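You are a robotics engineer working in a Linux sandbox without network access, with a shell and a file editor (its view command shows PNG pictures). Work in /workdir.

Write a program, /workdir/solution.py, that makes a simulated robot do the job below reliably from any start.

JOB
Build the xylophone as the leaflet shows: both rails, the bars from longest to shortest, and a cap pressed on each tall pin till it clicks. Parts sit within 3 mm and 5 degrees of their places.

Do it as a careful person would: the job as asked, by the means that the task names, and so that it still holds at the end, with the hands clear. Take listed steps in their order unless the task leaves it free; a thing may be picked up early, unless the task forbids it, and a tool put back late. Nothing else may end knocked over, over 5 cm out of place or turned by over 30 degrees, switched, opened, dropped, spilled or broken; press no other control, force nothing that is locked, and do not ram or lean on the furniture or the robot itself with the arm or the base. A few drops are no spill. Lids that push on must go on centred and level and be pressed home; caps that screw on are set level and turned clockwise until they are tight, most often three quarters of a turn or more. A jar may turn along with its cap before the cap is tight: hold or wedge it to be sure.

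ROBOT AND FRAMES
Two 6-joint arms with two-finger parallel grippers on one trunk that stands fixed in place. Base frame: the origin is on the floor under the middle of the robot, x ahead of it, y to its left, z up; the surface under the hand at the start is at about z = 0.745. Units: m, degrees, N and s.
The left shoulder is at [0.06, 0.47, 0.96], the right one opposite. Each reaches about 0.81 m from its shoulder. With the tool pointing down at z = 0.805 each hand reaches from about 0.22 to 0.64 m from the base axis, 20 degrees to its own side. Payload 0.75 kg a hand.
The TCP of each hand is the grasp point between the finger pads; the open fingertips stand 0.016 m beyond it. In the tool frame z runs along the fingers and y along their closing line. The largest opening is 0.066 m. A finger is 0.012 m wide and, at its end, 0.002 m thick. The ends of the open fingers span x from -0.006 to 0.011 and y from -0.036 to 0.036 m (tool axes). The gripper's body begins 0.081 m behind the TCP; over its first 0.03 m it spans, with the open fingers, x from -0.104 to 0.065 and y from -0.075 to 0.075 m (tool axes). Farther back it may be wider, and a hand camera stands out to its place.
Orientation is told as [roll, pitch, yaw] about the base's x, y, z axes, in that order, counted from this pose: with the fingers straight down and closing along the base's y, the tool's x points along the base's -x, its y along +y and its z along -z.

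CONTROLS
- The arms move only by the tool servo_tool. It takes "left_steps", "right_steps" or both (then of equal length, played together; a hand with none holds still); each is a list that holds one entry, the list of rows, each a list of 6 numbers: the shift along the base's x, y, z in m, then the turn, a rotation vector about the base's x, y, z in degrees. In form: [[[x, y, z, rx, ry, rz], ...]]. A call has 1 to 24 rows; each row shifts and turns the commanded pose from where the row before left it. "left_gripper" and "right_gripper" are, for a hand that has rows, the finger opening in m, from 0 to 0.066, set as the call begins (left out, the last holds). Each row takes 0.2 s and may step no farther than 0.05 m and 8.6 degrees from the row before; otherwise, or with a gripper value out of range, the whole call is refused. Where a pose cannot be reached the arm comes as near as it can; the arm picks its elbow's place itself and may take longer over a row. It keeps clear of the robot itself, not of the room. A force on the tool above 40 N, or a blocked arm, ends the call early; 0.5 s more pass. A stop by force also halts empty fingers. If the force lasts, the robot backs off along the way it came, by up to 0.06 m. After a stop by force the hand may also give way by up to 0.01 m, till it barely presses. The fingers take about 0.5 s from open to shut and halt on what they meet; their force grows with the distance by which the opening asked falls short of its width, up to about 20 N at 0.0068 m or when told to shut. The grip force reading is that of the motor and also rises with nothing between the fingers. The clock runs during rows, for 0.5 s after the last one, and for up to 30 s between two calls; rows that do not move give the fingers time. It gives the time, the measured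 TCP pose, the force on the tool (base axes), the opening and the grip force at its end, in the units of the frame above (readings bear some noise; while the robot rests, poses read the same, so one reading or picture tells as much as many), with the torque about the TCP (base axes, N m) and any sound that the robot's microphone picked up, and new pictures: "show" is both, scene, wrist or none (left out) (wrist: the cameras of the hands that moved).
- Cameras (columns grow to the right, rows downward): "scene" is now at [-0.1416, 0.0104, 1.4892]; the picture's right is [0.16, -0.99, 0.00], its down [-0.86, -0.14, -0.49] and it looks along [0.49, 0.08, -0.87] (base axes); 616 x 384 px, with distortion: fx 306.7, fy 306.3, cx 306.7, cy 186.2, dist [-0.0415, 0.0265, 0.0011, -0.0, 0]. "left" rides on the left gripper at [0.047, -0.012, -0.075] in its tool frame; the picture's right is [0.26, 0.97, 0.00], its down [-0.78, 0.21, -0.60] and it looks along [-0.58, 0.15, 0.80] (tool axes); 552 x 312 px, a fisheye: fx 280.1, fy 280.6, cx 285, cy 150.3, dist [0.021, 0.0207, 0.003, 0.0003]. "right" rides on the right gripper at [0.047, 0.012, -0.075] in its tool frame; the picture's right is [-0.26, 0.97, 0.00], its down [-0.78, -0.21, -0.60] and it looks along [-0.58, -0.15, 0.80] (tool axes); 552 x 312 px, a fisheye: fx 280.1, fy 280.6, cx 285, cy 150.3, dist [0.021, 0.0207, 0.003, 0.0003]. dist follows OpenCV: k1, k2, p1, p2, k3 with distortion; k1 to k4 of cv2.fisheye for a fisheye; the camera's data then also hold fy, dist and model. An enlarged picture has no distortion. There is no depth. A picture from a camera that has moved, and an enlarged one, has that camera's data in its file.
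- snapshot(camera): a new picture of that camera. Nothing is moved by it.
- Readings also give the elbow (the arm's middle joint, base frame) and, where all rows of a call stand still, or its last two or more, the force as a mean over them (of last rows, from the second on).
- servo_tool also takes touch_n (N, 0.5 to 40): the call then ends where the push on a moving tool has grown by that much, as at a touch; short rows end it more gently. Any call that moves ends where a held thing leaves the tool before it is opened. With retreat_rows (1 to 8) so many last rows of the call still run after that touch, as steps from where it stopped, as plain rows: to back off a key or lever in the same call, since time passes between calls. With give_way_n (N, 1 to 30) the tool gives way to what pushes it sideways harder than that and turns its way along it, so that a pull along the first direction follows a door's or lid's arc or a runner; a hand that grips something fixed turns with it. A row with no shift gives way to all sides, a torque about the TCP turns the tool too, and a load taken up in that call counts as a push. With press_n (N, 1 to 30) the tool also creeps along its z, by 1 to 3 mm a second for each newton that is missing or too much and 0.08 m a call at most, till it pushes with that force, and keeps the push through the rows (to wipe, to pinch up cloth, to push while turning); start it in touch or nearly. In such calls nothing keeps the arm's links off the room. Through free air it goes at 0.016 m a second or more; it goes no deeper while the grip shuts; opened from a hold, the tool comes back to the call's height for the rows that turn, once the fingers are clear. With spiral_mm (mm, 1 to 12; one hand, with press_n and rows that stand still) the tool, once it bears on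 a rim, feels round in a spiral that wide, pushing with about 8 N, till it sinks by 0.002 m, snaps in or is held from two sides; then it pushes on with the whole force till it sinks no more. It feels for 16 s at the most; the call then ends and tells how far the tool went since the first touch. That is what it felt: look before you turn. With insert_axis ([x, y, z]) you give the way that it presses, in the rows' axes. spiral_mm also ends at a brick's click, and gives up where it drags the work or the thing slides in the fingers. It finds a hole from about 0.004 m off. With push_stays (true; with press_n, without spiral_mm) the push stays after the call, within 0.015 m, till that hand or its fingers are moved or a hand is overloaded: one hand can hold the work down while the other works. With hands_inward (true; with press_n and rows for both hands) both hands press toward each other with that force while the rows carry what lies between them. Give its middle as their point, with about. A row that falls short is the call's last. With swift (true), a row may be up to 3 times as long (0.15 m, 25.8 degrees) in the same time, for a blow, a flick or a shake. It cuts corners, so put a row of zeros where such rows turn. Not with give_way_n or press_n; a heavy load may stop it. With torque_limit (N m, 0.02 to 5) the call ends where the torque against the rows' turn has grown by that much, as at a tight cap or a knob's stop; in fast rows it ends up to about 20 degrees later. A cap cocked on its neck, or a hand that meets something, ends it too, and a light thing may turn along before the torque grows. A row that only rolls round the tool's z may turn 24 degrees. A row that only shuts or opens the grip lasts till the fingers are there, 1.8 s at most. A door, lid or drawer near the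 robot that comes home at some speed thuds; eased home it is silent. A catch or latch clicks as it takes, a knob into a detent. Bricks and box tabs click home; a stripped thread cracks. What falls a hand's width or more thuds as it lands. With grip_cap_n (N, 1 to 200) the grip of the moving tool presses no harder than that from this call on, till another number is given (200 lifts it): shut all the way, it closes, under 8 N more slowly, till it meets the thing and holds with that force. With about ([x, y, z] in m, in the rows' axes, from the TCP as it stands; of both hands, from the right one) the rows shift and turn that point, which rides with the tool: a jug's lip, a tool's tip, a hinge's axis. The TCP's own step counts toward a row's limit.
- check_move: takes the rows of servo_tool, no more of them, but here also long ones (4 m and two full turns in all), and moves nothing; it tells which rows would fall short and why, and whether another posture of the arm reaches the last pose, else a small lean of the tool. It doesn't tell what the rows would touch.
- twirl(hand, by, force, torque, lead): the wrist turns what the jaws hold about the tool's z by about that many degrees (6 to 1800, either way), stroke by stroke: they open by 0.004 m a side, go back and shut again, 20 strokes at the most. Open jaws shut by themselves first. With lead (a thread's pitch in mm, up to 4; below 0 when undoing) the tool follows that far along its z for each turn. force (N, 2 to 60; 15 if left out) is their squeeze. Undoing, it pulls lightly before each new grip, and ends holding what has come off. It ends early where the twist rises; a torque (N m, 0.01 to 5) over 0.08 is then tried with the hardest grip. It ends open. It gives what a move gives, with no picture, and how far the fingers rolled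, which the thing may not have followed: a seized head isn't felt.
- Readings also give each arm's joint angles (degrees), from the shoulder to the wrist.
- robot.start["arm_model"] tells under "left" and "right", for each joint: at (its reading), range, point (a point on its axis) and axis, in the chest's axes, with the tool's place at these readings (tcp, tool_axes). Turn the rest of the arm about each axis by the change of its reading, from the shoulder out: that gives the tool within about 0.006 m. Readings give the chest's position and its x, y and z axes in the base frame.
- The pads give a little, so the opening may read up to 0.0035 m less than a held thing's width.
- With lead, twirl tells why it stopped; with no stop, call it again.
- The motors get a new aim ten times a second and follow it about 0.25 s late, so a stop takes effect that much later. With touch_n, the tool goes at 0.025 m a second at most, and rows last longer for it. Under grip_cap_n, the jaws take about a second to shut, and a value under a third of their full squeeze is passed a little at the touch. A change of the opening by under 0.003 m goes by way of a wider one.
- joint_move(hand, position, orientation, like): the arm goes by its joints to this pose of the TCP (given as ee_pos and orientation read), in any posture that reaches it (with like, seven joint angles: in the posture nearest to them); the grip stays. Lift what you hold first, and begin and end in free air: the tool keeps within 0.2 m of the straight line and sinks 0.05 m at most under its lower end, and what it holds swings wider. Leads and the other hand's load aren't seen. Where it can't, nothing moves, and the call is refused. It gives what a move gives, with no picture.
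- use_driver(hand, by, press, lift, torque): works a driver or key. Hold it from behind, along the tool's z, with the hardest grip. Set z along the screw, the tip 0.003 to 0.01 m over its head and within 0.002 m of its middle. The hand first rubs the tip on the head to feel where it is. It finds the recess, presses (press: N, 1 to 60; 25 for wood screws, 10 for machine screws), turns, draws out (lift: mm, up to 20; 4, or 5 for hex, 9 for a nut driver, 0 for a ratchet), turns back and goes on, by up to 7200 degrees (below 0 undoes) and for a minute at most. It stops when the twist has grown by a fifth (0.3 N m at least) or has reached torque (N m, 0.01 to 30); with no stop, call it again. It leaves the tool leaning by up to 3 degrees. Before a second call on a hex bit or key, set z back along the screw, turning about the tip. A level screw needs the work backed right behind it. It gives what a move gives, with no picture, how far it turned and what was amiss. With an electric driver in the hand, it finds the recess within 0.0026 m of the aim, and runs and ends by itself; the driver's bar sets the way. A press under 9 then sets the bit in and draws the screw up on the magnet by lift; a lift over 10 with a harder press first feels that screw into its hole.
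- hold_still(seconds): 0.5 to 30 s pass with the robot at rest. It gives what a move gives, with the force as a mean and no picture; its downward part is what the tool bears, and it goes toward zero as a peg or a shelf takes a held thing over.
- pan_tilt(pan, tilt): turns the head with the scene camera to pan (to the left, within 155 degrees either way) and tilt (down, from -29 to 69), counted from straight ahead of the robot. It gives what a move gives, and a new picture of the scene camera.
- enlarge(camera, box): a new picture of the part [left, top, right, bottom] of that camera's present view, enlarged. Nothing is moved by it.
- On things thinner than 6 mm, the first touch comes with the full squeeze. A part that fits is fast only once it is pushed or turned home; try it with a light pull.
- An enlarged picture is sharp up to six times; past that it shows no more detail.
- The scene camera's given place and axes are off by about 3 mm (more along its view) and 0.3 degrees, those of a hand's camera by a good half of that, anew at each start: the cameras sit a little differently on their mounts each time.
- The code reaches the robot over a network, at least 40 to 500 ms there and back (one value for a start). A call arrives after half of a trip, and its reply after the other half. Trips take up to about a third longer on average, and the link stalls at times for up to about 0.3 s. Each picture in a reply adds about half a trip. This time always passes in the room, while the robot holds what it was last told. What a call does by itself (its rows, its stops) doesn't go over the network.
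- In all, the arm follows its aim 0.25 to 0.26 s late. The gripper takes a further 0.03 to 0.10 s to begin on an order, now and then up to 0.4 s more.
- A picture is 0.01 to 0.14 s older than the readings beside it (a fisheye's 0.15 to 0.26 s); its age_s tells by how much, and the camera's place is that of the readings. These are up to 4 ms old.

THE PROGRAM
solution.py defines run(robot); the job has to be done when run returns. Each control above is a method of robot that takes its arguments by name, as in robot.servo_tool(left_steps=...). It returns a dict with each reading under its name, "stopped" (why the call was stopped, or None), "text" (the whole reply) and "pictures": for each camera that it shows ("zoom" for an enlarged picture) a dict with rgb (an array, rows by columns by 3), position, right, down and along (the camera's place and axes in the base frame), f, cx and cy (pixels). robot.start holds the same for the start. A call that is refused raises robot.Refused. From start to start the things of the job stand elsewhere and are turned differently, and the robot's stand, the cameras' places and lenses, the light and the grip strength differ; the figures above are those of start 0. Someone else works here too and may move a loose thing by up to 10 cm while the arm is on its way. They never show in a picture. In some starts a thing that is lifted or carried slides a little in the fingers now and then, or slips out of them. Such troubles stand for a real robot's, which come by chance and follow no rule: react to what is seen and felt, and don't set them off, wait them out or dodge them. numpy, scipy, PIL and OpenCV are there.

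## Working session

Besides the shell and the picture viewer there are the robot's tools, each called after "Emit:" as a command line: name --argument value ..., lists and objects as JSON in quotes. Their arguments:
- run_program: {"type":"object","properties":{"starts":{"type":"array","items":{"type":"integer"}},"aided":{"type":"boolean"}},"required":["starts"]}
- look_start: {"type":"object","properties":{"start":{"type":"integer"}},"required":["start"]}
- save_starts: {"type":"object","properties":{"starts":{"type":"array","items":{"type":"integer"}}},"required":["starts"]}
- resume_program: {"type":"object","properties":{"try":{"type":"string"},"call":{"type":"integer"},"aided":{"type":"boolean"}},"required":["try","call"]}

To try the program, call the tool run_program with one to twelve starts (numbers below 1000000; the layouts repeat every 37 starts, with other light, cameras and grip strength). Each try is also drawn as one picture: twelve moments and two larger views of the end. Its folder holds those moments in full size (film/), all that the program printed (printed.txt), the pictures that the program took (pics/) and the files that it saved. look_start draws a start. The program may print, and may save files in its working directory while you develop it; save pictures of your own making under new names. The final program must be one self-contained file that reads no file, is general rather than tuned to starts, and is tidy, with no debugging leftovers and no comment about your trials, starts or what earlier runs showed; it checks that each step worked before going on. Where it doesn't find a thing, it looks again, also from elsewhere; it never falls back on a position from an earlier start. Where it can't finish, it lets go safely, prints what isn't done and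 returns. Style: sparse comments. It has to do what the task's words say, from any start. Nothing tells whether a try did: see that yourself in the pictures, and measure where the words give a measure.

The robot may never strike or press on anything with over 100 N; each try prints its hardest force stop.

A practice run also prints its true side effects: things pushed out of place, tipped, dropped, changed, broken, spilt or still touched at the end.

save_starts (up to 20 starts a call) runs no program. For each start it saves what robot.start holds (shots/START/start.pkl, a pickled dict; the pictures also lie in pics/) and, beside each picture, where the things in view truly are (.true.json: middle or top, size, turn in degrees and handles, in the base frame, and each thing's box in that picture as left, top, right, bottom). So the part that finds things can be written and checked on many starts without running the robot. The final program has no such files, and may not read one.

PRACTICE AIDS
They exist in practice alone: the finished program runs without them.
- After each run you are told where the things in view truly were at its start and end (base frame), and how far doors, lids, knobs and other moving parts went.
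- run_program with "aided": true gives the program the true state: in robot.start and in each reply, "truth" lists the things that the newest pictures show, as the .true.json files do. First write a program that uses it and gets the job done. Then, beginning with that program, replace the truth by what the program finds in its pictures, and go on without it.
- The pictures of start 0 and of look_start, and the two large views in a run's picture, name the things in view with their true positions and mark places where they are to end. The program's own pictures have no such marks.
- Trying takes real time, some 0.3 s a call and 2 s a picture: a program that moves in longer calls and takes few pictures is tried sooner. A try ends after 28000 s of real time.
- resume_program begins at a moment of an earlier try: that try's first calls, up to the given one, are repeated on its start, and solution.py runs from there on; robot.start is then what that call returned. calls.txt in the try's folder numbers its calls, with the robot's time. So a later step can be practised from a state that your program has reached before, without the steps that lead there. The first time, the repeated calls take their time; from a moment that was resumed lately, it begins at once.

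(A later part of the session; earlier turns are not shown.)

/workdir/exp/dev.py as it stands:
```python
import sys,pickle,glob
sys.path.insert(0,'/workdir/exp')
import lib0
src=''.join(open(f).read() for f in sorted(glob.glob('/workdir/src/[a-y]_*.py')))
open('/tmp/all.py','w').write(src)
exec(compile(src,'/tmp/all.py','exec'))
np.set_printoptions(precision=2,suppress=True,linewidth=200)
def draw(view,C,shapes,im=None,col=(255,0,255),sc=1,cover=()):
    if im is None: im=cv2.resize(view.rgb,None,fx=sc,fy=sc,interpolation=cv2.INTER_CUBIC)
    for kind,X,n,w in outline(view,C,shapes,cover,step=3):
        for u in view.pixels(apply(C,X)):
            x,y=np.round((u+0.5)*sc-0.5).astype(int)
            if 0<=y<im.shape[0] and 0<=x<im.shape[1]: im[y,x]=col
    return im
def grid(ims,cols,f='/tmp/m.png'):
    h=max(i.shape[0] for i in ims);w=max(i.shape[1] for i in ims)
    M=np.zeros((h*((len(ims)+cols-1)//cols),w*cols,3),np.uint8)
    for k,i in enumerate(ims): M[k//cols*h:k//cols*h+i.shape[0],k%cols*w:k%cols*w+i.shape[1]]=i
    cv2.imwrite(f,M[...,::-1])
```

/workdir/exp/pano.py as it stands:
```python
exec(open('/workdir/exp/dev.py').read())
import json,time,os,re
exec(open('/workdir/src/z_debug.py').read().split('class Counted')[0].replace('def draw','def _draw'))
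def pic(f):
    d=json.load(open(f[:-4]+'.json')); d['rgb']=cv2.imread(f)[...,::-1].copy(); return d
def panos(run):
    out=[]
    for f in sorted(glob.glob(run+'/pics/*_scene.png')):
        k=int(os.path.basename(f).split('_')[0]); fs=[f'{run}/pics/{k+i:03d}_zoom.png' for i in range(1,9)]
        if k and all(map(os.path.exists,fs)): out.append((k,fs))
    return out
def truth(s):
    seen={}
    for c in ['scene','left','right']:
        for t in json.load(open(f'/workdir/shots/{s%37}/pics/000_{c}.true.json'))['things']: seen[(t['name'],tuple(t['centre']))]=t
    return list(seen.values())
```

```bash
cd /workdir; sed -n 270,380p src/h_job.py
```

```text
            self.look(2)
            self.hover(self.rises[0] + 4 * MM, 0.9 * MM)
            self.thread()
            if self.lower():
                return
            if self.arm.joints(self.stance(self.rises[0]))[2] < 28 * DEG:
                raise Trouble(f"{self.part.name} has slid in the fingers too far for the arm's reach")
            self.back_off()
        for bar in self.table.loose():
            bar.T = None if bar.kind == "bar" and bar is not self.part else bar.T
        raise Trouble(f"{self.part.name} does not go onto its pins")

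    def check(self):
        """Looks at a rail or bar after it has been let go; it counts as fitted if it lies in its seat."""
        arm, part = self.arm, self.part
        view = arm.picture("wide")
        self.base = see_base(self.table, arm, view, self.base, 2, [apply(inv(view.T) @ self.place(), part.shapes[0][1])])
        starts = [self.stance(*heights) @ arm.held for heights in ([0], self.rises[:1] * 0.7, [0, self.rises[1]], [self.rises[0], 0])]
        fit = max((locate(view, T, part.shapes, self.holes[0], spans(3, 3), 4 * MM) for T in starts), key=Fit.worth)
        off = np.abs(apply(inv(self.place()) @ fit.T, self.holes) - self.holes)
        say("check", fit.share, fit.count, fit.kinds, off.ravel() / MM)  #DBG
        draw(view, "check", (fit.T, part.shapes))  #DBG
        if not (plain(part, fit) or fit.good(0.4, 100)):
            part.T = None
            raise Trouble(f"{part.name} is not seen in its seat")
        part.T = fit.T
        if off.max() < 5 * MM:
            near = inv(self.base) @ fit.T
            part.on = flat([*near[:2, 3], self.seat[2, 3]], heading(near[:3, 0])) if part.kind == "bar" else self.seat

    def beside(self):
        """The tool's pose from which its camera sees the pin past the cap."""
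        T = self.stance(self.rises[0] + 5 * MM)
        return shifted(T, 0.014 * unit(T[:3, 0] * [1, 1, 0]))

    def see_pin(self):
        arm, view = self.arm, self.arm.picture("close")
        see_held(arm, view)
        R = (inv(self.base) @ gripped(arm))[:3, :3]
        self.seat = pose(self.seat[:3, 3], swing(R[:, 2], EZ) @ R)
        fit = locate(view, self.place(), [("brass", pin_tip())], 0.005 * EZ, spans([2, 2, 0.1], 0.1), 2 * MM, held_cover(arm))
        say("  pin", fit.share, fit.count, fit.rms, offset(self.place(), fit.T) * U)  #DBG
        draw(view, "pin", (fit.T, [("brass", pin_tip())]), (gripped(arm), self.part.shapes))  #DBG
        keep("pin", view, self.place(), arm)  #DBG
        if fit.good(0.5, 8):
            self.base = shifted(self.base, fit.T[:3, 3] - self.place()[:3, 3])

    def press(self):
        """Pushes harder and harder till the cap clicks, then eases off so that the hand will not sink as it opens."""
        arm = self.arm
        for force in (10, 14, 18, 22, 26):
            if not arm.clicked:
                arm.drive([arm.joints(self.stance(0))] * 2, loaded=True, load=arm.bearing(force))
                say("  press", force, self.misses().ravel() / MM, arm.force)  #DBG
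        arm.drive([arm.q] * 2, loaded=True, load=arm.bearing(-2))

    def push_home(self):
        """Presses a cap that was found on its pin; one that is home already does not click again."""
        T = gripped(self.arm)
        self.seat = pose(self.seat[:3, 3], (inv(self.base) @ T)[:3, :3])
        self.base = shifted(self.base, (T - self.place())[:3, 3] * [1, 1, 0])
        self.press()

    def one_hole(self):
        arm, rise = self.arm, self.rises[0]
        for _ in range(4):
            self.see_pin()
            self.hover(rise + 4 * MM, 0.9 * MM)
            self.hover(rise + 3 * MM, 0.7 * MM)
            self.thread()
            arm.clicked &= self.misses()[0, 2] < rise
            if self.threaded()[0] or arm.clicked:
                self.press()
                if arm.clicked:
                    return
                draw(arm.picture("close"), "no click", (gripped(arm), self.part.shapes))  #DBG
                self.back_off()
                break
            self.back_off()
            arm.line(self.beside())
            self.look(2)
        raise Trouble("a cap does not click onto its pin")


# ---------------------------------------------------------------- the job

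class Job:
    def __init__(self, robot):
        self.robot, self.table = robot, Table()
        self.arms = [Arm(robot, "left"), Arm(robot, "right")]
        self.out, self.calibrated = list(self.arms), []
        self.cleared, self.last, self.pulls, self.searches = set(), None, 0, 0

    def drive_to(self, arm, T, gap=None):
        for attempt in range(5):
            way = route(arm, T, self.table.ground(arm.part))
            if way is not None and arm.drive(way, gap=gap):
                say("travel", arm.name, len(way), offset(arm.tool(), T) * U)  #DBG
                return
            say("  no route" if way is None else "  cut short")  #DBG
            above = pose([0.42, 0.2 * arm.side, 0.92], lean_rotation(-40 * DEG * arm.side, 15 * DEG))
            way = way is None and attempt % 2 and route(arm, above, self.table.ground(arm.part))
            if way:
                arm.drive(way)
            else:
                # Up and toward the middle of the reach; next to the robot's body only a long step is accepted.
                here = arm.tool()[:3, 3]
                aside = EX if here[0] < 0.35 else unit((arm.shoulder - here) * [1, 1, 0]) * (arm.q[2] < 60 * DEG)
                arm.line(shifted(arm.tool(), 0.02 * (EZ + aside)), step=0.03 if attempt else 0.007)
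        arm.mishaps.append((T, 20))
        raise Trouble(f"the {arm.name} arm does not get there")
```

```bash
cd /workdir; cat src/f_survey.py
```

```text
# ---------------------------------------------------------------- finding the parts

RIM = 3.5 * MM
LEVELS = (MAT + BASE_H + PAD_TOP + BAR_H, MAT + BASE_H, MAT + BAR_H, MAT, TABLE)
SHARP = 1400.0
SHEET = np.array([-1200, -350]), (2400, 750)


def stitch(tiles):
    corner, size = SHEET
    sheet = np.zeros((size[1], size[0], 3), np.uint8)
    for tile in tiles:
        k = SHARP / tile["f"]
        M = np.c_[k * np.eye(2), -k * np.array([tile["cx"], tile["cy"]]) - corner]
        cv2.warpAffine(np.ascontiguousarray(tile["rgb"][..., :3]), M, size, sheet, cv2.INTER_LINEAR, cv2.BORDER_TRANSPARENT)
    return View({**tiles[-1], "rgb": sheet, "f": SHARP, "cx": -corner[0], "cy": -corner[1]})


def panorama(robot, tilt):
    """One sharp picture of the whole table, pieced together from enlarged ones of the head camera."""
    pic = robot.pan_tilt(pan=0, tilt=tilt)["pictures"]["scene"]
    size, tiles = np.array(pic["rgb"].shape[1::-1]), []
    for v in (-160, 205):
        for u in (-885, -295, 295, 885):
            d = np.array([u, v]) / SHARP
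            middle = np.array([pic["cx"], pic["cy"]]) + pic["f"] * d * np.polyval([*pic["dist"][1::-1], 1], d @ d)
            box = np.clip(middle + np.array([[-0.5], [0.5]]) * size * pic["f"] / SHARP, 0, size)
            tiles.append(robot.enlarge(camera="scene", box=[int(round(b)) for b in box.ravel()])["pictures"]["zoom"])
    return stitch(tiles)


def opened(mask, radius):
    return cv2.morphologyEx(mask.astype(np.uint8), cv2.MORPH_OPEN, disc(radius))


def blobs(mask, least):
    """The places of the cells of each connected patch larger than least (m2), the largest first."""
    count, labels, stats, _ = cv2.connectedComponentsWithStats(mask.astype(np.uint8))
    order = sorted(range(1, count), key=lambda k: -stats[k, 4])
    return [np.argwhere(labels == k) * CELL + CORNER for k in order if stats[k, 4] * CELL ** 2 > least]


def rectangle(P):
    """Middle, heading of the long side, length and width of the smallest rectangle round the points."""
    middle, (a, b), angle = cv2.minAreaRect(P.astype(np.float32))
    return np.array(middle), angle * DEG + (np.pi / 2 if a < b else 0), max(a, b), min(a, b)


def strip(P, width):
    """The strip of that width that holds most points: its middle, heading, length and which points."""
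    best = (-1,)
    for yaw in np.arange(180) * DEG:
        v = P @ [-np.sin(yaw), np.cos(yaw)]
        k = int(width / MM)
        counts = np.convolve(np.bincount(((v - v.min()) / MM).astype(int)), np.r_[np.ones(k), -np.ones(4)])
        if counts.max() > best[0]:
            best = (counts.max(), yaw, v, v.min() + (counts.argmax() + 1 - k / 2) * MM)
    _, yaw, v, level = best
    held = np.abs(v - level) < width / 2
    along, across = np.array([np.cos(yaw), np.sin(yaw)]), np.array([-np.sin(yaw), np.cos(yaw)])
    u = P[np.abs(v - level) < width / 3] @ along if np.any(np.abs(v - level) < width / 3) else P[held] @ along
    return along * (u.min() + u.max()) / 2 + across * v[held].mean(), yaw, np.ptp(u), np.abs(v - level) < 0.8 * width


def resting(part, T, ground):
    """T lowered and tipped till the part lies on the ground."""
    corners = apply(T, part.body) - T[:3, 3]
    P = corners[np.argsort(corners[:, 2])[:len(corners) // 2]]
    P = np.vstack([P, (P[:, None] + P[None]).reshape(-1, 3) / 2])
    middle = P.mean(0)
    heights = ground.height(P + T[:3, 3], 0)
    plane = linprog([1, 0, 0], -np.c_[np.ones(len(P)), (P - middle)[:, :2]], -heights, bounds=[(0, 2), (-0.9, 0.9), (-0.9, 0.9)]).x
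    R = rot(np.cross(EZ, unit([-plane[1], -plane[2], 1])))
    return pose([*(T[:2, 3] + middle[:2]), plane[0]]) @ pose(-R @ middle, R @ T[:3, :3])


class Search:
    """Looks for parts in one picture, through maps of it as seen from above."""

    def __init__(self, view):
        self.view, self.known = view, []

    def above(self, img, z):
        at = np.moveaxis(np.indices(CELLS), 0, -1) * CELL + CORNER
        uv = self.view.project(np.dstack([at, np.full(CELLS, z)]))
        near = self.view.inside(uv) & (at[..., 0] > 0.2) & (at[..., 0] < 0.8)
        return self.view.sample(img, uv) * near.reshape(CELLS + (1,) * (img.ndim - 2))

    def free(self, mask, z, kinds=None):
        """The mask from above, without the known things (of those kinds)."""
        taken = self.view.hidden.copy()
        for kind, V in self.known:
            if kinds is None or kind in kinds:
                self.view.paint(taken, V)
        return self.above((mask * (cv2.dilate(taken, np.ones((7, 7))) == 0)).astype(np.float32), z) > 0.5

    def take(self, T, shapes):
        for kind, V in moved(inv(self.view.T) @ T, shapes):
            self.known.append((kind, V))
            if kind == "red":
                self.view.paint(self.view.backdrop, V)

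    def lay(self, T, shapes, sigma, reach=(14, 9, 5, 3, 2)):
        fit = fit_pose(self.view, inv(self.view.T) @ T, shapes, sigma, reach)
        fit.T = self.view.T @ fit.C
        return fit

    def lifted(self, xy, z, new_z):
        """The point seen at xy on the level z, if it lies on the level new_z instead."""
        return self.view.on_plane(self.view.project(np.r_[xy, z]), new_z)

    def mat(self):
        """The pose and size of the mat's felt."""
        colours = np.dstack(tints(self.above(self.view.img, MAT)))
        (x0, y0), (x1, y1) = cells(np.array([[0.33, -0.35], [0.6, 0.35]]))
        inner = colours[x0:x1, y0:y1].reshape(-1, 3)
        usual = np.median(inner[inner[:, 0] <= np.percentile(inner[:, 0], 40)], 0)
        mask = opened(np.linalg.norm((colours - usual) / [0.02, 0.028, 0.9], axis=2) < 1, 4 * MM)
        patches = blobs(mask, 0.02)
        if not patches:
            raise Trouble("the mat is not in sight")
        middle, yaw, length, depth = rectangle(patches[0])
        T, size = flat([*middle, MAT], wrap(2 * yaw - np.pi) / 2), np.array([depth, length])
        C = inv(self.view.T) @ T
        X, _, uv, weight, _ = find_edges(self.view, C, outline(self.view, C, felt_shapes(size)), 9)
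        seen, sides = apply(inv(T), self.view.on_plane(uv, MAT)), np.outer([-0.5, 0.5], size)
        for (end, axis), side in np.ndenumerate(sides.copy()):
            on = (weight > 0.3) & (np.abs(X[:, axis] - side) < 0.1 * MM)
            sides[end, axis] = np.median(seen[on, axis]) if on.sum() > 8 else side
        return T @ pose([*sides.mean(0), 0]), sides[1] - sides[0]

    def base(self, mat, size, shapes):
        warm = tints(self.above(self.view.img, MAT + BASE_H))[1]
        on_mat = np.zeros(CELLS, np.float32)
        raise_to(on_mat, apply(mat, block(0, 0, 0, 0, *size - 0.015)))
        wood = cv2.morphologyEx(((warm > 0.035) * (on_mat > 0)).astype(np.uint8), cv2.MORPH_CLOSE, disc(4 * MM))
        fits = []
        for P in blobs(opened(wood, 0.035), 0.02):
            middle, yaw, _, _ = rectangle(P)
            for turn in (-90, 90, -93, 93, -87, 87):
                T = flat([*middle, MAT], yaw + turn * DEG)
                fits.append(self.lay(T, shapes, [0.02, 0.02, 0.02, 0.1 * DEG, 0.1 * DEG, 0.1], (24, 14, 9, 5, 3, 2)))
        return max(fits, key=Fit.worth, default=None)

    def lying(self, part, middle, z, R, ground):
        """Fits a part that was seen about middle on the level z, turned like R, in each way that it may rest there."""
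        half = min(part.size[2], RAIL_H) / 2
        at = lambda floor: pose(self.lifted(middle, z, floor + np.ptp(part.body @ R[2]) / 2) - R[:, 2] * half, R)
        under = apply(at(MAT), part.body)
        floors = np.unique(ground.height(np.vstack([under + d for d in ring(0, 0, 0, 0.008, 4)]), 0).round(3))
        starts = [(at(floor), 0) for floor in floors[:4]]
        if len(floors) > 1:
            across = np.cross(EZ, R[:, 0]) * 0.005
            rests = [shifted(resting(part, shifted(at((floors[0] + floors[-1]) / 2), k * across), ground), -k * across)
                     for k in (-2, -1, 0, 1, 2)]
            rests += [turned(at(floors[0] + 0.008), roll * DEG * R[:, 0], at(floors[0] + 0.008 + half)[:3, 3]) for roll in (-35, 35)]
            starts += [(T, 1) for T in rests if T[2, :3] @ R[2] < 0.999]
        fits = []
        for T, tipped in starts:
            upright = np.abs(R[2, 1:]) > 0.5
            sigma = np.r_[0.01, np.where(upright, (0.5 + 2 * tipped) * MM, 0.01),
                          (1 + 14 * tipped) * DEG, np.where(upright, 0.1, 0.3 * DEG)]
            for reach in ((14, 9, 5), (7, 4, 3, 2)):
                fit = self.lay(T, part.shapes, sigma, reach)
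                level = pose(fit.T[:3, 3], rot(EZ * wrap(heading(fit.T[:3, 0]) - heading(R[:, 0]))) @ R)
                rest = resting(part, level, ground)
                T = turned(fit.T, tipped * (rest[2, 0] - fit.T[2, 0]) * np.cross(R[:, 0], EZ), fit.T[:3, 3])
            fit.doubt = abs(rest[2, 3] - fit.T[2, 3]) / 0.05 + abs(rest[2, 0] - fit.T[2, 0]) / 3
            fits.append(fit)
        return max(fits, key=Fit.worth)

    def dropped(self, T, part, ground):
        """T moved along the line of sight till the part touches the ground."""
        ray = unit(T[:3, 3] - self.view.T[:3, 3])
        steps = np.arange(-0.07, 0.07, MM)[:, None] * ray / -ray[2]
        room = ground.room(apply(T, part.body) + steps[:, None], 0)
        return shifted(T, steps[np.argmax(room < 0.5 * MM)])

    def tumbled(self, part, middle, z, R, ground):
        """Fits a part that may lean on something, in any attitude near R."""
        half, fits = EZ * min(part.size[2], RAIL_H) / 2, []
        for roll, pitch in product((0, -25, 25, -55, 55, 90) if part.kind == "bar" else (0, -25, 25), (0, -8, 8, -19, 19)):
            T = pose(np.r_[middle, z], rot(np.cross(EZ, R[:, 0]) * pitch * DEG) @ R @ rot(EX * roll * DEG)) @ pose(-half)
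            for far in (8 * MM, 4 * MM):
                fit = locate(self.view, self.dropped(T, part, ground), part.shapes, half, spans(6, [12, 5, 5]), far)
                T = fit.T
            fit.doubt = 0.04 + np.linalg.norm(self.dropped(T, part, ground) - T) / 0.1
            fits.append(fit)
        return max(fits, key=Fit.worth)

    def any_way(self, bar, middle, z, yaw, ground):
        """Fits a bar that does not lie plainly flat: it may also stand on its edge or lean."""
        R = rot(EZ * yaw)
        return max(self.lying(bar, middle, z, R @ rot(EX * np.pi / 2), ground), self.tumbled(bar, middle, z, R, ground), key=Fit.worth)

    def rails(self, rails, ground):
        rg, warm, lum = tints(self.view.img)
        z = MAT + RAIL_H
        mat = np.median(self.above(lum, MAT)[np.abs(ground.z - MAT) < MM])
        for mask in (rg < -0.11, (warm > 0.27) & (rg < 0.15)):
            P = np.argwhere(self.free(mask, z, ("green", "brass", "dowel", *WOODS))) * CELL + CORNER
            for _ in range(3):
                if len(P) < 12 or all(rail.T is not None for rail in rails):
                    break
                middle, yaw, _, held = strip(P, 0.016)
                P = P[~held]
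                fits = []
                for roll in (0, np.pi / 2, -np.pi / 2):
                    R = rot(EZ * yaw) @ rot(EX * roll)
                    centre = self.lifted(middle, z, MAT + 0.009 + 0.011 * R[2, 2]) - 0.011 * R[:, 2]
                    wood = self.view.sample(lum, self.view.project(centre + np.outer(np.arange(-2, 3) * PITCH, R[:, 0]))[None])
                    rail = rails[int(np.median(wood) < mat)]
                    if rail.T is None:
                        fits.append((self.lying(rail, centre[:2], centre[2], R, ground), rail, centre, R))
                if fits and not any(entry[0].good(0.6, 80) for entry in fits):
                    fits += [(self.tumbled(rail, centre[:2], centre[2], R, ground), rail) for _, rail, centre, R in fits]
                fit, rail = max(fits, key=lambda entry: entry[0].worth(), default=(None, None))[:2]
                if fit and fit.good(0.5, 80):
                    rail.T, rail.sure = fit.T, fit.worth() > 0.7
                    self.take(rail.T, rail.shapes)

    def bars(self, bars, ground):
        z, found = MAT + BAR_H / 2, []
        for P in blobs(opened(self.free(tints(self.view.img)[0] > 0.18, z, ["red"]), 4 * MM), 0.001):
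            while len(P) * CELL ** 2 > 0.001 and bars:
                middle, yaw, length, held = strip(P, 0.032)
                P = P[~held]
                near = [bar for bar in bars if abs(bar.size[0] - length) < 0.035]
                fits = {bar: self.lying(bar, middle, z, rot(EZ * yaw), ground) for bar in near}
                if not any(fit.worth() > 0.62 and fit.kinds.get("hole", 0) > 0.3 for fit in fits.values()):
                    fits = {bar: max(fit, self.any_way(bar, middle, z, yaw, ground), key=Fit.worth) for bar, fit in fits.items()}
                if any(fit.good(0.45, 30) for fit in fits.values()):
                    found.append(fits)
        worth = np.array([[fits[bar].worth() if bar in fits else 0 for bar in bars] for fits in found]).reshape(len(found), len(bars))
        for row, column in zip(*linear_sum_assignment(-worth)):
            if worth[row, column] > 0:
                bar = bars[column]
                bar.T = found[row][bar].T
                bar.sure = worth[row, column] > 0.7 and bar.T[2, 2] > 0.7
                self.take(bar.T, bar.shapes)

    def crossing(self, bar, ground, allowed):
        """Finds a bar that lies partly on others, where its outline holds the most red that they do not account for."""
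        z, red, options = MAT + BAR_H / 2, tints(self.view.img)[0] > 0.18, []
        bare = cv2.morphologyEx(self.free(red, z, []).astype(np.uint8), cv2.MORPH_CLOSE, disc(6 * MM)) == 0
        gain = (opened(self.free(red, z, ["red"]) & allowed, 2 * MM) - 1.5 * bare).astype(np.float32)
        for yaw in np.arange(0, 180, 3) * DEG:
            corners = np.round(apply(flat(0, yaw), bar.body)[:, 1::-1] / CELL + 50).astype(np.int32)
            score = cv2.filter2D(gain, -1, cv2.fillConvexPoly(np.zeros((101, 101), np.float32), cv2.convexHull(corners), 1))
            options.append((score.max() * CELL ** 2, yaw, np.unravel_index(score.argmax(), CELLS)))
        area, yaw, at = max(options)
        if area > 0.0003:
            middle = np.array(at) * CELL + CORNER
            fit = max(self.lying(bar, middle, z, rot(EZ * yaw), ground), self.any_way(bar, middle, z, yaw, ground), key=Fit.worth)
            say("  crossing", bar.name, area * 1e6, fit.share, fit.count, fit.doubt, fit.kinds)  #DBG
            if fit.good(0.5, 20) and fit.kinds.get("red", 0) > 0.5:
                bar.T, bar.sure = fit.T, False
                self.take(bar.T, bar.shapes)

    def caps(self, ground, allowed):
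        """Dark lumps with a cap's size and outline, the plainest first: how plain each is, and its middle."""
        z, half = MAT + 0.002, EZ * CAP_H / 2
        rg, _, lum = tints(self.above(self.view.img, z))
        core = cv2.blur(lum, (5, 5))
        steps = np.round(ring(0, 0, 0, 0.015)[:, :2] / CELL).astype(int)
        around = np.sort([np.roll(cv2.blur(lum, (2, 2)), step, (0, 1)) for step in steps], axis=0)[5]
        grey = (np.abs(cv2.blur(rg, (4, 4))) < 0.06) & (cv2.erode(lum, disc(0.02)) > np.log(13))
        score = (around - core) * grey * allowed * self.free(1, z, ("black", "walnut"))
        turns = [np.eye(3)] + [rot(EZ * yaw * DEG) @ rot(EY * np.pi / 2) for yaw in range(0, 360, 45)]
        out = []
        while len(out) < 32 and score.max() > 0.35:
            peak = np.unravel_index(score.argmax(), CELLS)
            dark = np.argwhere(lum < (core[peak] + around[peak]) / 2)
            seen = dark[np.linalg.norm(dark - peak, axis=1) * CELL < 0.012].mean(0) * CELL + CORNER
            under = {level: ground.height(self.lifted(seen, z, level + CAP_R), 0.004) - level for level in LEVELS}
            levels = (MAT, TABLE) if under[MAT] < 2 * MM else LEVELS
            level = next(level for level in levels if -2 * MM < under[level] < (0.009 if level > MAT else 1))
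            fits = []
            for R, far in product(turns, (2, 5)):
                if not any(fit.worth() > 0.8 or (len(fits) > 5 and score[peak] < 0.55) for fit in fits):
                    T = pose(self.lifted(seen, z, level + CAP_R) - R @ half, R)
                    fits.append(locate(self.view, T, cap_shapes(), half, spans(far, 0.1), far * MM))
            fit = max(fits, key=Fit.worth)
            middle = apply(fit.T, half)
            out.append((fit.worth() + min(score[peak], 1.6) / 4, self.lifted(middle[:2], middle[2], level + CAP_R)))
            cv2.circle(score, (int(peak[1]), int(peak[0])), 7, 0, -1)
        return sorted(out, key=lambda lump: -lump[0])

    def redness(self, part):
        """How much of the part's place looks like a bar."""
        inner = ring(0, 0, 10 * MM, 3 * MM) if part.kind == "cap" else lattice((-55, 55), (-8, 8), (4, 8))
        return np.mean(tints(self.view.sample(self.view.img, self.view.project(apply(part.T, inner))[None]))[0] > 0.18)

    def in_seat(self, bar):
        """False if a fitted bar is plainly gone, or plainly lies elsewhere."""
        fit = locate(self.view, bar.T, bar.shapes[:1], EZ * BAR_H / 2, spans([8, 8, 0.5], [0.5, 0.5, 8]), 9 * MM)
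        holes = np.outer([-1, 1], EX) * 0.277 * bar.size[0]
        off = np.linalg.norm(apply(fit.T, holes) - apply(bar.T, holes), axis=1).max()
        say("  in seat", bar.name, self.redness(bar), fit.share, fit.count, off / MM)  #DBG
        return self.redness(bar) > 0.4 and not (fit.good(0.6) and off > 5 * MM)


class Table:
    """What is known of the kit: where its parts lie and which are fitted."""

    def __init__(self):
        self.base = Part("base", "the base", base_shapes(), (0.147, 0.36, BASE_H))
        self.rails = [Part("rail", f"the {wood} rail", rail_shapes(wood), (RAIL_L, RAIL_W, PAD_TOP)) for wood in WOODS]
        self.bars = [Part("bar", f"bar {i + 1}", bar_shapes(i), (BAR_L[i], BAR_W, BAR_H)) for i in range(8)]
        self.seats = dict(zip(self.rails + self.bars, [*map(rail_place, WOODS), *map(bar_place, range(8))]))
        self.caps, self.ghosts, self.askew = [], [], []
        self.floor = bare_floor()
        self.mat = self.mat_size = self.allowed = self.bounds = self.gain = self.head = None
        self.head_error = np.zeros(3)

    def parts(self):
        return [part for part in [self.base] + self.rails + self.bars + self.caps if part.T is not None]

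    def loose(self):
        return [part for part in self.parts()[1:] if part.on is None]

    def ground(self, *without):
        """What the hands have to keep clear of."""
        return Ground(self.floor if self.bounds is None else self.bounds, [part for part in self.parts() if part not in without])

    def supports(self):
        """What a loose part may lie on."""
        return Ground(self.floor, self.parts())

    def to_fit(self):
        return [part for part in self.rails + self.bars if part.on is None]

    def to_come(self):
        """Stand-ins for the rails and bars that are still to be fitted, in their seats."""
        return [Part(part.kind, part.name, part.shapes, part.size, self.base.T @ self.seats[part]) for part in self.to_fit()]

    def caps_on(self, pin):
        return [cap for cap in self.caps if cap.on is not None and np.linalg.norm((cap.on - pin)[:3, 3]) < 0.01]

    def free_pins(self):
        return [pin for pin in map(cap_place, range(8)) if not self.caps_on(pin)]

    def place_cap(self, cap):
        """A cap that stands on a pin counts as fitted, so that it is never lifted; it still has to be pressed."""
        cap.on, at = None, apply(inv(self.base.T), cap.middle()) - EZ * CAP_H / 2
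        if not self.to_fit():
            cap.on = next((pin for pin in self.free_pins() if np.linalg.norm(at - pin[:3, 3]) < 7.5 * MM), None)

    def wanted(self):
        """The parts in sight that may be fitted next."""
        due = self.to_fit()[:1] or [cap for cap in self.caps if cap.on is not None and not cap.fast] or self.loose()
        return [part for part in due if part.T is not None]

    def steps_left(self):
        return len(self.to_fit()) + 8 - sum(cap.fast for cap in self.caps)

    def undone(self):
        caps = self.steps_left() - len(self.to_fit())
        return [part.name for part in self.to_fit() + self.askew] + [f"{caps} of the caps"] * (caps > 0)

    def seats_for(self, part):
        """A part's seat; for a loose cap, the free pin at its own end of the row."""
        if part.kind != "cap":
            return [self.seats[part]]
        return [part.on if part.on is not None else self.free_pins()[0 if part.T[1, 3] > 0 else -1]]

    def move_base(self, T):
        self.base.T = flat([*T[:2, 3], MAT], heading(T[:3, 0]))
        for part in self.rails + self.bars + self.caps:
            if part.on is not None:
                part.T = self.base.T @ part.on

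    def assembly(self):
        """The shapes of the base and of what is fitted to it, the lowest first."""
        out = base_shapes([wood for wood, rail in zip(WOODS, self.rails) if rail.on is None])
        for rail in self.rails:
            out += [] if rail.on is None else moved(rail.on, rail.shapes)
        for i, bar in enumerate(self.bars):
            if bar.on is not None:
                out += [*moved(bar.on, bar.shapes[:1]), ("brass", apply(cap_place(i), pin_tip()))]
        for cap in self.caps:
            out += [] if cap.on is None else moved(cap.on, cap.shapes)
        return out

    def scenery(self, but=None):
        loose = [shape for part in self.loose() if part is not but for shape in moved(part.T, part.shapes)]
        return moved(self.mat, felt_shapes(self.mat_size)) + moved(self.base.T, self.assembly()) + loose

    def first_look(self, view):
        """Finds the mat, and the head camera's error in height from the size of the base."""
        search = Search(view)
        fit = search.base(*search.mat(), self.assembly())
        if not (fit and fit.good(0.5, 60)):
            raise Trouble("the base is not in sight")
        self.head_error = view.T[:3, 2] * (MAT - fit.T[2, 3]) / view.T[2, 2]
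        view.T = shifted(view.told, self.head_error)
        self.head = view.T[:3, 3]
        self.mat, self.mat_size = search.mat()
        depth, length = self.mat_size + 2 * RIM
        raise_to(self.floor, apply(self.mat, block(0, 0, 0, 0, depth, length)))
        # The leaflet leans back behind the mat.
        self.bounds = self.floor.copy()
        for h in np.arange(0.01, 0.3, 0.01):
            raise_to(self.bounds, apply(self.mat, block(depth / 2 + 0.24 + h / 2, 0, 0, 0, 0.4, 0.52)) + EZ * (h - MAT + TABLE))
        self.allowed = np.zeros(CELLS, np.float32)
        raise_to(self.allowed, apply(self.mat, block(0.02, 0, 0, 0, depth + 0.17, length + 0.44)))
        self.allowed = (self.allowed > 0) & (self.bounds < TABLE + 0.035)

    def inspect(self, search):
        """Looks anew for fitted parts that have left their seats; a bar that a cap holds down is only noted."""
        self.caps = [cap for cap in self.caps if cap.on is None or search.redness(cap) < 0.5]
        self.askew = []
        for bar, pin in zip(self.bars, map(cap_place, range(8))):
            if bar.on is None or search.in_seat(bar):
                continue
            if any(cap.fast for cap in self.caps_on(pin)):
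                self.askew.append(bar)
            else:
                for part in [bar] + self.caps_on(pin):
                    part.T = part.on = None

    def look(self, view, whole=True):
        """Finds the parts in a picture. In one of the whole table, what is not where it was is looked for anew."""
        search = Search(view)
        if whole:
            known = self.base.T is not None
            fit = search.lay(self.base.T, self.assembly(), [0.005, 0.005, MM, 0.1 * DEG, 0.1 * DEG, DEG]) if known else None
            if not (fit and fit.good(0.6, 60)):
                fit = search.base(self.mat, self.mat_size, self.assembly())
            if not (fit and fit.good(0.5, 60)):
                raise Trouble("the base is not in sight")
            self.move_base(fit.T)
            self.inspect(search)
        search.take(self.base.T, self.assembly())
        for part in self.loose():
            if whole and (part.kind == "cap" or not search.lay(part.T, part.shapes, spans(2, 1), (5, 3, 2)).good(0.72)):
                part.T = part.T if part.kind == "bar" and part.sure and search.redness(part) > 0.9 else None
            if part.T is not None:
                search.take(part.T, part.shapes)
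        search.rails(self.rails, self.supports())
        search.bars([bar for bar in self.bars if bar.T is None], self.supports())
        for bar in self.bars:
            if bar.T is None:
                search.crossing(bar, self.supports(), self.allowed)
        self.caps = [cap for cap in self.caps if cap.T is not None]
        for plainness, middle in search.caps(self.supports(), self.allowed):
            taken = [search.lifted(p[:2], p[2], middle[2]) for p in self.ghosts + [cap.middle() for cap in self.caps]]
            enough = 0.95 if len(self.caps) > 7 else 0.68 if whole else 0.88
            if plainness > enough and all(np.linalg.norm(middle - p) > 0.009 for p in taken):
                say("  lump", plainness, middle / MM) if plainness < 0.95 else None  #DBG
                self.caps.append(new_cap(pose(middle - EZ * CAP_H / 2)))
                self.place_cap(self.caps[-1])
```

```bash
cd /workdir; cat src/e_world.py; cat exp/rep.py; cat exp/pl2.py; cat exp/sv2.py
```

```text
# ---------------------------------------------------------------- the table and what is on it

CELL, CORNER, CELLS = 2 * MM, np.array([-0.1, -0.9]), (550, 900)
# The front edge and the top of the deck that carries the arms.
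DECK = (0.185, 0.845)
# Beyond this a carried part is well over the table.
OVER_TABLE = 0.31
DOWN = np.diag([-1.0, 1.0, -1.0])


class Part:
    """A piece of the kit: T is where it lies, on its pose on the base once it is fitted, fast whether it has clicked."""

    def __init__(self, kind, name, shapes, size, T=None):
        self.kind, self.name, self.shapes, self.size = kind, name, shapes, np.array(size)
        self.T, self.on, self.fast, self.sure, self.looks = T, None, False, False, 0
        cuts = np.linspace(-0.5, 0.5, int(size[0] / 0.02) + 2) * size[0]
        self.solids = [block((a + b) / 2, 0, 0, size[2], b - a, size[1]) for a, b in zip(cuts, cuts[1:])]
        self.body = block(0, 0, 0, min(size[2], RAIL_H), size[0], size[1], 9)
        if kind in ("base", "cap"):
            self.solids = [V for _, V in shapes]
        self.solids += [V[::4] for colour, V in shapes if colour == "brass"]
        self.points = np.vstack(self.solids)

    def tilt(self):
        return np.arccos(np.clip(self.T[2, 2], -1, 1))

    def middle(self):
        return apply(self.T, EZ * self.size[2] / 2)


def new_cap(T):
    return Part("cap", "a cap", cap_shapes(), (2 * CAP_R, 2 * CAP_R, CAP_H), T)


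def cells(P):
    return np.clip(np.round((P[..., :2] - CORNER) / CELL).astype(int), 0, np.array(CELLS) - 1)


def disc(radius):
    k = 2 * int(round(radius / CELL)) + 1
    return cv2.getStructuringElement(cv2.MORPH_ELLIPSE, (k, k))


def raise_to(z, V):
    at = cells(V)
    low, high = at.min(0), at.max(0) + 1
    patch = z[low[0]:high[0], low[1]:high[1]]
    mask = cv2.fillConvexPoly(np.zeros(patch.shape, np.uint8), cv2.convexHull((at - low)[:, ::-1].astype(np.int32)), 1)
    np.maximum(patch, mask * V[:, 2].max(), out=patch, casting="unsafe")


def bare_floor():
    """Heights of the table and of the robot's own deck and feet."""
    z = np.full(CELLS, TABLE, np.float32)
    raise_to(z, block(0, 0, 0, DECK[1], 2 * DECK[0], 1.7))
    for y in (-0.47, 0.47):
        raise_to(z, ring(0.06, y, 0.93, 0.13))
    return z


class Ground:
    """A map of heights that tells how far points are above everything near them."""

    def __init__(self, floor, parts):
        self.z = floor.copy()
        for part in parts:
            for V in part.solids:
                raise_to(self.z, apply(part.T, V))
        self.grown = {}

    def height(self, P, near):
        k = int(round(near / CELL))
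        if k not in self.grown:
            self.grown[k] = cv2.dilate(self.z, disc(near))
        at = cells(P)
        return self.grown[k][at[..., 0], at[..., 1]]

    def room(self, P, near):
        return (P[..., 2] - self.height(P, near)).min(-1)


def lean_rotation(azimuth, lean):
    """The tool with its camera toward azimuth and its fingers leaning that way."""
    return rot(EZ * (azimuth + np.pi)) @ rot(EY * lean) @ DOWN


def sweep(arm, goal, pull):
    """Poses from the hand's to goal, round the shoulder, turning the way that the wrist allows."""
    ends = []
    for T in (arm.tool(), goal):
        w = T[:3, 3] - HAND * T[:3, 2] - arm.shoulder
        M = T[:3, :3] @ DOWN
        twist = np.arctan2(M[1, 0] - M[0, 1], M[0, 0] + M[1, 1])
        roll = arm.joints(T)[5]
        ends.append(np.r_[np.hypot(w[0], w[1]), heading(w), wrap(twist - heading(w) + roll) - roll, T[2, 3],
                          rotvec(rot(-EZ * twist) @ M)])
    a, b = ends
    d = b - a
    n = int(max(np.hypot(d[0], 0.6 * d[1]) / 0.012, abs(d[3]) / 0.012, (abs(d[1] + d[2]) + np.linalg.norm(d[4:])) / (3 * DEG))) + 1
    out = []
    for t in np.linspace(0, 1, n + 1):
        radius, bearing, spin, z, *tilt = a + t * d
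        R = rot(EZ * (bearing + spin)) @ rot(tilt) @ DOWN
        radius -= pull * np.sin(np.pi * t)
        p = arm.shoulder + radius * np.array([np.cos(bearing), np.sin(bearing), 0]) + HAND * R[:, 2]
        out.append(pose([p[0], p[1], z], R))
    return out


def route(arm, goal, ground):
    """Joint waypoints to goal: up as far as needed, across and down. None if there is no clear way."""
    points = np.vstack([BODY, finger_points(arm.gap)] + ([apply(arm.held, arm.part.points)] if arm.part else []))
    margin = 0.016 if arm.part else 0.022
    best = None
    for pull in (0, 0.04, -0.05, 0.09, -0.1, 0.15):
        across = sweep(arm, goal, pull)
        need = np.array([margin - ground.room(apply(T, points), 0.012) for T in across])
        z = np.array([T[2, 3] for T in across])
        rise = np.maximum(z, np.maximum.accumulate((z + need)[::-1])[::-1]) - z
        fall = np.maximum(z, np.maximum.accumulate(z + need)) - z
        lift = np.maximum(np.minimum(rise, fall), 0)
        lift = np.max([np.maximum(lift[k] - 0.006 * np.abs(np.arange(len(z)) - k).clip(3) + 0.018, 0) * (lift[k] > 0)
                       for k in range(len(z))], 0)
        path = [shifted(across[0], EZ * h) for h in np.arange(0, lift[0], 0.006)]
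        path += [shifted(T, EZ * h) for T, h in zip(across, lift)]
        path += [shifted(goal, EZ * h) for h in np.arange(0, lift[-1], 0.006)[::-1]]
        qs = arm.joints(np.array(path))
        low, high = np.minimum(LOW, qs[[0, -1]].min(0) - DEG), np.maximum(HIGH, qs[[0, -1]].max(0) + DEG / 2)
        ahead = np.array([(T @ arm.held if arm.part else goal)[0, 3] for T in across])
        cost = lift.max() + 0.2 * abs(pull) + 2 * max(min(*ahead[[0, -1]], OVER_TABLE) - ahead.min(), 0)
        if np.all((qs > low) & (qs < high)) and np.abs(np.diff(qs, axis=0)).max() < 20 * DEG and (best is None or cost < best[0]):
            best = (cost, qs)
            if cost < 0.07:
                break
    if best is None:
        return None
    qs, pace = best[1], 2.4 if arm.part else 3.0
    last = len(qs) - 1
    marks = np.unique(np.clip(np.r_[np.arange(1, last - 1.5, pace), last - 1.5, last - 0.4, last], 0, last))
    return [qs[int(m)] + (m - int(m)) * (qs[min(int(m) + 1, last)] - qs[int(m)]) for m in marks]
exec(open('/workdir/exp/pano.py').read())
import gzip
def load(path):
    class Loader(pickle.Unpickler):
        def persistent_load(s,k): return None if k=='robot' else globals()[k]
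    job=Loader(gzip.open(path)).load(); tb=job.table
    for a in job.arms: a.mishaps=getattr(a,"mishaps",[]); a.pops=[]
    tb.askew=[]; tb.head=getattr(tb,'head',np.array([-0.14,0,1.49]))
    for p in [tb.base]+tb.rails+tb.bars+tb.caps: p.sure=getattr(p,'sure',True); p.looks=0
    for i,b in enumerate(tb.bars): b.shapes=bar_shapes(i)
    return job
def calls(run):
    L=[l.split() for l in open(run+'/calls.txt') if l[0].isdigit()]
    z=sorted(glob.glob(run+'/pics/*_zoom.png'),key=lambda f:int(os.path.basename(f).split('_')[0]))
    e=[int(l[0]) for l in L if l[3]=='enlarge']; assert len(e)==len(z),(len(e),len(z))
    return dict(zip(e,z)),[int(l[0]) for l in L if l[3]=='pan_tilt']
def states(run): return {int(s[-7:-3]):s for s in sorted(glob.glob(run+'/state*.gz'))}
def survey(run,call):
    P,_=calls(run); S=states(run); before=[c for c in S if c<call]
    v=stitch([pic(P[call+i]) for i in range(1,9)])
    if before: tb=load(S[max(before)]).table; v.balance(tb.gain)
    else: tb=Table(); v.balance(); tb.first_look(v)
    v.T=shifted(v.told,tb.head_error); return tb,v
def sighting(run,call):
    P,_=calls(run); job=load(states(run)[call]); log=open(run+'/log.txt').read()
    m=re.search(r'MOVE (.*?) (left|right) from ([-\d.]+),([-\d.]+),([-\d.]+).* gap(\d+) call%d '%call,log)
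    arm=job.arms[m[2]=='right']; at=np.array([float(m[k]) for k in (3,4,5)])
    part=min([p for p in job.table.loose() if p.name==m[1]],key=lambda p:np.linalg.norm(p.T[:3,3]-at))
    a0=Arm(type('R',(),dict(start=pickle.load(open('/workdir/shots/%d/start.pkl'%(int(run.split('start')[1])%37),'rb'))))(),arm.name)
    seq=[P[c] for c in sorted(P) if c>call][:2]
    arm.q=inverse(shifted(View(pic(seq[0])).told@inv(a0.eye),-arm.shoulder)); arm.gap=int(m[6])*MM; arm.swung=False
    arm.robot=type('R',(),dict(enlarge=lambda s,**k:{'pictures':{'zoom':pic(seq.pop(0))}}))()
    return job,arm,part
show=draw
exec(open('/workdir/exp/rep.py').read())
RUN={}
for r in sorted(glob.glob('/workdir/runs/02[7-9]*')+glob.glob('/workdir/runs/03*')+glob.glob('/workdir/runs/04*')):
    S=states(r)
    if S and min(S)<20: RUN[int(r.split('start')[1])%37]=S[min(S)]
for s in list(map(int,sys.argv[1:])) or sorted(RUN):
    j=load(RUN[s]); t=j.table; t0=time.time(); o=[]
    j.draw_base_in=lambda: (o.append('PULL'),t.move_base(shifted(t.base.T,-0.02*EX)))
    while t.free_pins() and len(o)<40:
        m=j.next_move()
        if m is None: o.append('NONE'+str([c.T[:3,3]*1000 for c in t.loose()])); break
        p=m.part; j.last=p; j.out=[m.arm]; d=describe(m).split()
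        q=m.arm.joints(m.start@m.grip['open'])
        o.append(m.arm.name[0] if m.seat is not None and m.cost<4 and q[2]<144*DEG else p.name+':'+' '.join(d[:1]+d[2:4]+d[5:10]+d[13:])+' q3=%.0f d%.0f'%(q[2]/DEG,1000*from_deck(apply(m.start@m.grip['open'],BODY)).min()))
        if m.seat is None: p.T=m.settled
        else: p.on=m.seat; t.move_base(t.base.T)
    print(s,'%.0fs'%(time.time()-t0),' '.join(o),flush=True)
exec(open('/workdir/exp/pano.py').read())
names=['longest','second','third','fourth','fifth','sixth','seventh','shortest']
RUN={}
for r in sorted(glob.glob('/workdir/runs/0[23]*'))[1:]:
    if panos(r): RUN.setdefault(int(r.split('start')[1]),r)
def view_of(s,k=0): return stitch([pic(f) for f in panos(RUN[s])[k][1]])
def test(s):
    v=view_of(s); t0=time.time(); tb=Table(); v.balance(); tb.first_look(v); t1=time.time(); v.T=shifted(v.told,tb.head_error); tb.look(v); t2=time.time()
    T=truth(s); o=[]; E=[]
    for p,n in zip([tb.base]+tb.rails+tb.bars,['base','maple','walnut']+names):
        if p.T is None: o.append(n+' MISSING'); continue
        t=[t for t in T if n in t['name']][0]; V=apply(p.T,p.points); c=(V.min(0)+V.max(0))/2
        e=(c-t['centre'])*1000; E.append((n,e,p.tilt()/DEG,t['tilt']))
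    m=np.median([e for _,e,_,_ in E],0)*[1,1,0]
    for n,e,a,b in E:
        if np.abs(e-m).max()>2.5 or abs(a-b)>4: o.append('%s %s t%.0f/%d'%(n,fmt(e-m),a,b))
    print(s,'caps',len(tb.caps),'t %.1f %.1f'%(t1-t0,t2-t1),' | '.join(o),flush=True)
    return v,tb
if __name__=='__main__':
    for s in list(map(int,sys.argv[1:])) or sorted(RUN): test(s)
```

```bash
cd /workdir; cat exp/pano.py; head -20 runs/039_start26/log.txt; head -40 runs/039_start26/calls.txt | cut -c1-140; cat src/z_debug.py | head -90
```

```text
exec(open('/workdir/exp/dev.py').read())
import json,time,os,re
exec(open('/workdir/src/z_debug.py').read().split('class Counted')[0].replace('def draw','def _draw'))
def pic(f):
    d=json.load(open(f[:-4]+'.json')); d['rgb']=cv2.imread(f)[...,::-1].copy(); return d
def panos(run):
    out=[]
    for f in sorted(glob.glob(run+'/pics/*_scene.png')):
        k=int(os.path.basename(f).split('_')[0]); fs=[f'{run}/pics/{k+i:03d}_zoom.png' for i in range(1,9)]
        if k and all(map(os.path.exists,fs)): out.append((k,fs))
    return out
def truth(s):
    seen={}
    for c in ['scene','left','right']:
        for t in json.load(open(f'/workdir/shots/{s%37}/pics/000_{c}.true.json'))['things']: seen[(t['name'],tuple(t['centre']))]=t
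    return list(seen.values())
travel left 26 [-0.0 -0.5 -0.2 0.2 0.2 0.0]
travel right 16 [-1.8 -0.5 0.3 -0.3 0.0 0.1]
TROUBLE the base is not in sight
TROUBLE the base is not in sight
  lump 0.94 [288.6 101.3 752.0]
survey 18 loose; 8 caps []
  pic 1 survey
MOVE the maple rail right from 0.432,-0.013,0.756 t0 to seat u-91 z9 l30 c0 gap30 call30 t26
travel right 26 [-1.3 2.0 0.3 0.1 -0.3 0.2]
fingers [45.4 11.8 -72.4]
orient 0.91 571 [2.1 1.6 6.2 -0.1 -2.2 -0.2] True [0.5 -0.3 -0.1 -2.1 -0.0 1.5] [-3.7 -0.3 -2.2]
  pic 2 orient
travel right 33 [0.3 -0.0 0.6 0.1 -0.2 -0.1]
orient 0.86 754 [-1.7 -5.6 -5.2 -1.8 0.5 -0.7] True [1.0 -0.0 0.8 -3.4 -0.8 3.1] [-2.3 -1.2 2.4]
  pic 3 orient
travel right 24 [0.3 1.1 0.9 -0.1 0.2 0.0]
orient 0.85 883 [-1.3 0.3 -0.4 0.1 -0.0 -0.2] True [1.0 0.1 0.6 -3.3 -0.7 3.1] [-3.5 -1.3 2.2]
  pic 4 orient
travel right 27 [-1.5 -0.9 1.0 0.1 0.0 -0.1]
orient 0.87 604 [0.6 0.2 -0.5 -0.2 0.1 0.1] True
1 4.8 s servo_tool
2 6.8 s servo_tool
3 10.9 s servo_tool
4 12.5 s pan_tilt
5 13.2 s enlarge
6 13.7 s enlarge
7 14.2 s enlarge
8 14.7 s enlarge
9 15.2 s enlarge
10 15.7 s enlarge
11 16.2 s enlarge
12 16.8 s enlarge
13 19.7 s pan_tilt
14 20.2 s enlarge
15 20.7 s enlarge
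16 21.2 s enlarge
17 21.7 s enlarge
18 22.2 s enlarge
19 22.7 s enlarge
20 23.2 s enlarge
21 23.7 s enlarge
22 25.8 s pan_tilt
23 26.3 s enlarge
24 26.8 s enlarge
25 27.3 s enlarge
26 27.8 s enlarge
27 28.3 s enlarge
28 28.8 s enlarge
29 29.4 s enlarge
30 29.9 s enlarge
31 60.9 s servo_tool
32 62.9 s servo_tool
33 63.2 s enlarge
34 63.8 s enlarge
35 69.8 s servo_tool
36 74.8 s servo_tool
37 79.6 s servo_tool
38 80.7 s servo_tool
39 81.0 s enlarge
40 86.9 s servo_tool


import pickle, time, os, traceback, copy
U = np.r_[[1000] * 3, [1 / DEG] * 3]
LOGF = None; NPIC = [0]; CALLS = [0, 0.0]; RESUME = None; STOP = None; DRAW = True
def fmt(x):
    if isinstance(x, np.ndarray): return '[' + ' '.join('%.1f' % v for v in x.ravel()) + ']'
    if isinstance(x, dict): return ' '.join('%s:%.2f' % (str(k)[:3], v) for k, v in sorted(x.items()))
    return '%.2f' % x if isinstance(x, float) else str(x)
def say(*a):
    if LOGF: LOGF.write(' '.join(map(fmt, a)) + '\n'); LOGF.flush()
def draw(view, tag, *items):
    if not DRAW or not LOGF: return
    im = view.rgb.copy(); view = copy.copy(view); view.backdrop = view.backdrop * 0
    for it, col in zip(items, [(255, 0, 255), (0, 255, 255), (255, 255, 0)]):
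        C = inv(view.T) @ it[0]
        for kind, X, n, w in outline(view, C, it[1], it[2] if len(it) > 2 else (), step=4):
            u = np.round(view.pixels(apply(C, X))).astype(int); im[u[:, 1], u[:, 0]] = col
    NPIC[0] += 1; cv2.putText(im, '%d %s' % (NPIC[0], tag), (3, im.shape[0] - 6), 0, 0.6, (255, 255, 0), 2)
    cv2.imwrite('d%03d.jpg' % NPIC[0], im[..., ::-1], [1, 90]); say('  pic', NPIC[0], tag)
def keep(tag, view, *more):
    more = [dict(eye=m.eye, gap=m.gap, tool=m.tool(), held=m.held) if isinstance(m, Arm) else m for m in more]
    if LOGF: pickle.dump(dict(rgb=view.rgb, f=view.f, c=view.c, T=view.T, hidden=np.packbits(view.hidden > 0), more=more), open('%s%03d.pkl' % (tag, NPIC[0] + 1), 'wb'))
def trace(tag, arm, lag, loaded):
    if LOGF: open('lead.txt', 'a').write(' '.join([tag, arm.name, str(CALLS[0]), str(int(loaded))] + ['%.2f' % v for v in np.r_[lag / DEG, arm.q / DEG, arm.force]]) + '\n')
def describe(m):
    G = m.grip['shut']; sk = rotvec(m.grip['open'][:3, :3] @ G[:3, :3].T) / DEG; lean = np.degrees(np.arctan2(G[0, 2], -G[2, 2])); u = apply(G, PAD)
    return '%s from %.3f,%.3f,%.3f t%.0f %s u%.0f z%.0f l%.0f c%.0f gap%.0f call%d t%.0f' % (m.arm.name, *m.start[:3, 3], m.part.tilt() / DEG, 'to seat' if m.seat is not None else 'to %.2f,%.2f,%.0f' % (*m.end[:2, 3], heading(m.end[:, 0]) / DEG), u[0] * 1000, u[2] * 1000, lean, m.cost, m.gap * 1000, *CALLS) + (' skew%.0f,%.0f' % (sk[2], sk[0]) if abs(sk).max() > 1 else '')
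class Counted:
    def __init__(s, robot): s.r = robot; s.start = robot.start; s.Refused = robot.Refused
    def __getattr__(s, name):
        f = getattr(s.r, name)
        def call(*a, **k):
            CALLS[0] += 1; reply = f(*a, **k); CALLS[1] = reply.get('clock', CALLS[1]); return reply
        return call
class Saver(pickle.Pickler):
    def persistent_id(s, o):
        if isinstance(o, Counted): return 'robot'
        if isinstance(o, type) and o.__name__ in ('Job', 'Arm', 'Table', 'Part', 'Move'): return o.__name__
def checkpoint(job, move=None):
    import gzip
    if globals().pop('SKIP', False): return
    job.pending = move
    if LOGF:
        with gzip.open('state%04d.gz' % CALLS[0], 'wb', 1) as f: Saver(f).dump(job)
    job.pending = None
    if move is None and STOP and STOP(job): job.park(); raise SystemExit('stop')
def load(path, robot):
    import gzip
    class Loader(pickle.Unpickler):
        def persistent_load(s, k): return robot if k == 'robot' else globals()[k]
    return Loader(gzip.open(path)).load()
def dropper(chance, seed=0):
    real, done, rng = Job.drive_to, set(), []
    def drive_to(self, arm, T, gap=None):
        if not rng: rng.append(np.random.default_rng(seed + int(abs(self.robot.start['left_ee_pos'][0] * 1e4 + int(np.asarray(self.robot.start['pictures']['scene']['rgb']).sum())))))
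        part = arm.part
        if part and not arm.refusals:
            key = part.name + str(len(self.table.free_pins()))
            if key not in done and (done.add(key) or rng[0].random() < chance[part.kind]):
                way = route(arm, T, self.table.ground(part)); k = rng[0].integers(1, len(way) + 1)
                arm.drive(way[:k]); say('DROP', part.name, k, len(way), gripped(arm)[:3, 3] * 1000); arm.part = part.T = None
                arm.drive([arm.q] * 3, gap=min(arm.width + 0.012, 0.06)); raise Trouble('test drop')
        return real(self, arm, T, gap)
    Job.drive_to = drive_to
real_run = run
def run(robot):
    global LOGF
    LOGF = open('log.txt', 'w'); robot = Counted(robot); t0 = time.time()
    try:
        if RESUME:
            CALLS[0] = int(RESUME[-7:-3]); job = load(RESUME, robot)
            if getattr(job, 'pending', None):
                first, move = job.step, job.pending
                def once(fresh): del job.step; job.mount(move)
                job.step = once; job.pending = None
                globals()['SKIP'] = True
            job.build()
        else: real_run(robot)
    except SystemExit as e: say('EXIT', e); print('exit', e)
    except Exception: say(traceback.format_exc()); print(traceback.format_exc()[-600:])
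    say('END calls', CALLS[0], 'clock', CALLS[1], 'real', time.time() - t0, 'cpu', time.process_time()); LOGF.close()
```

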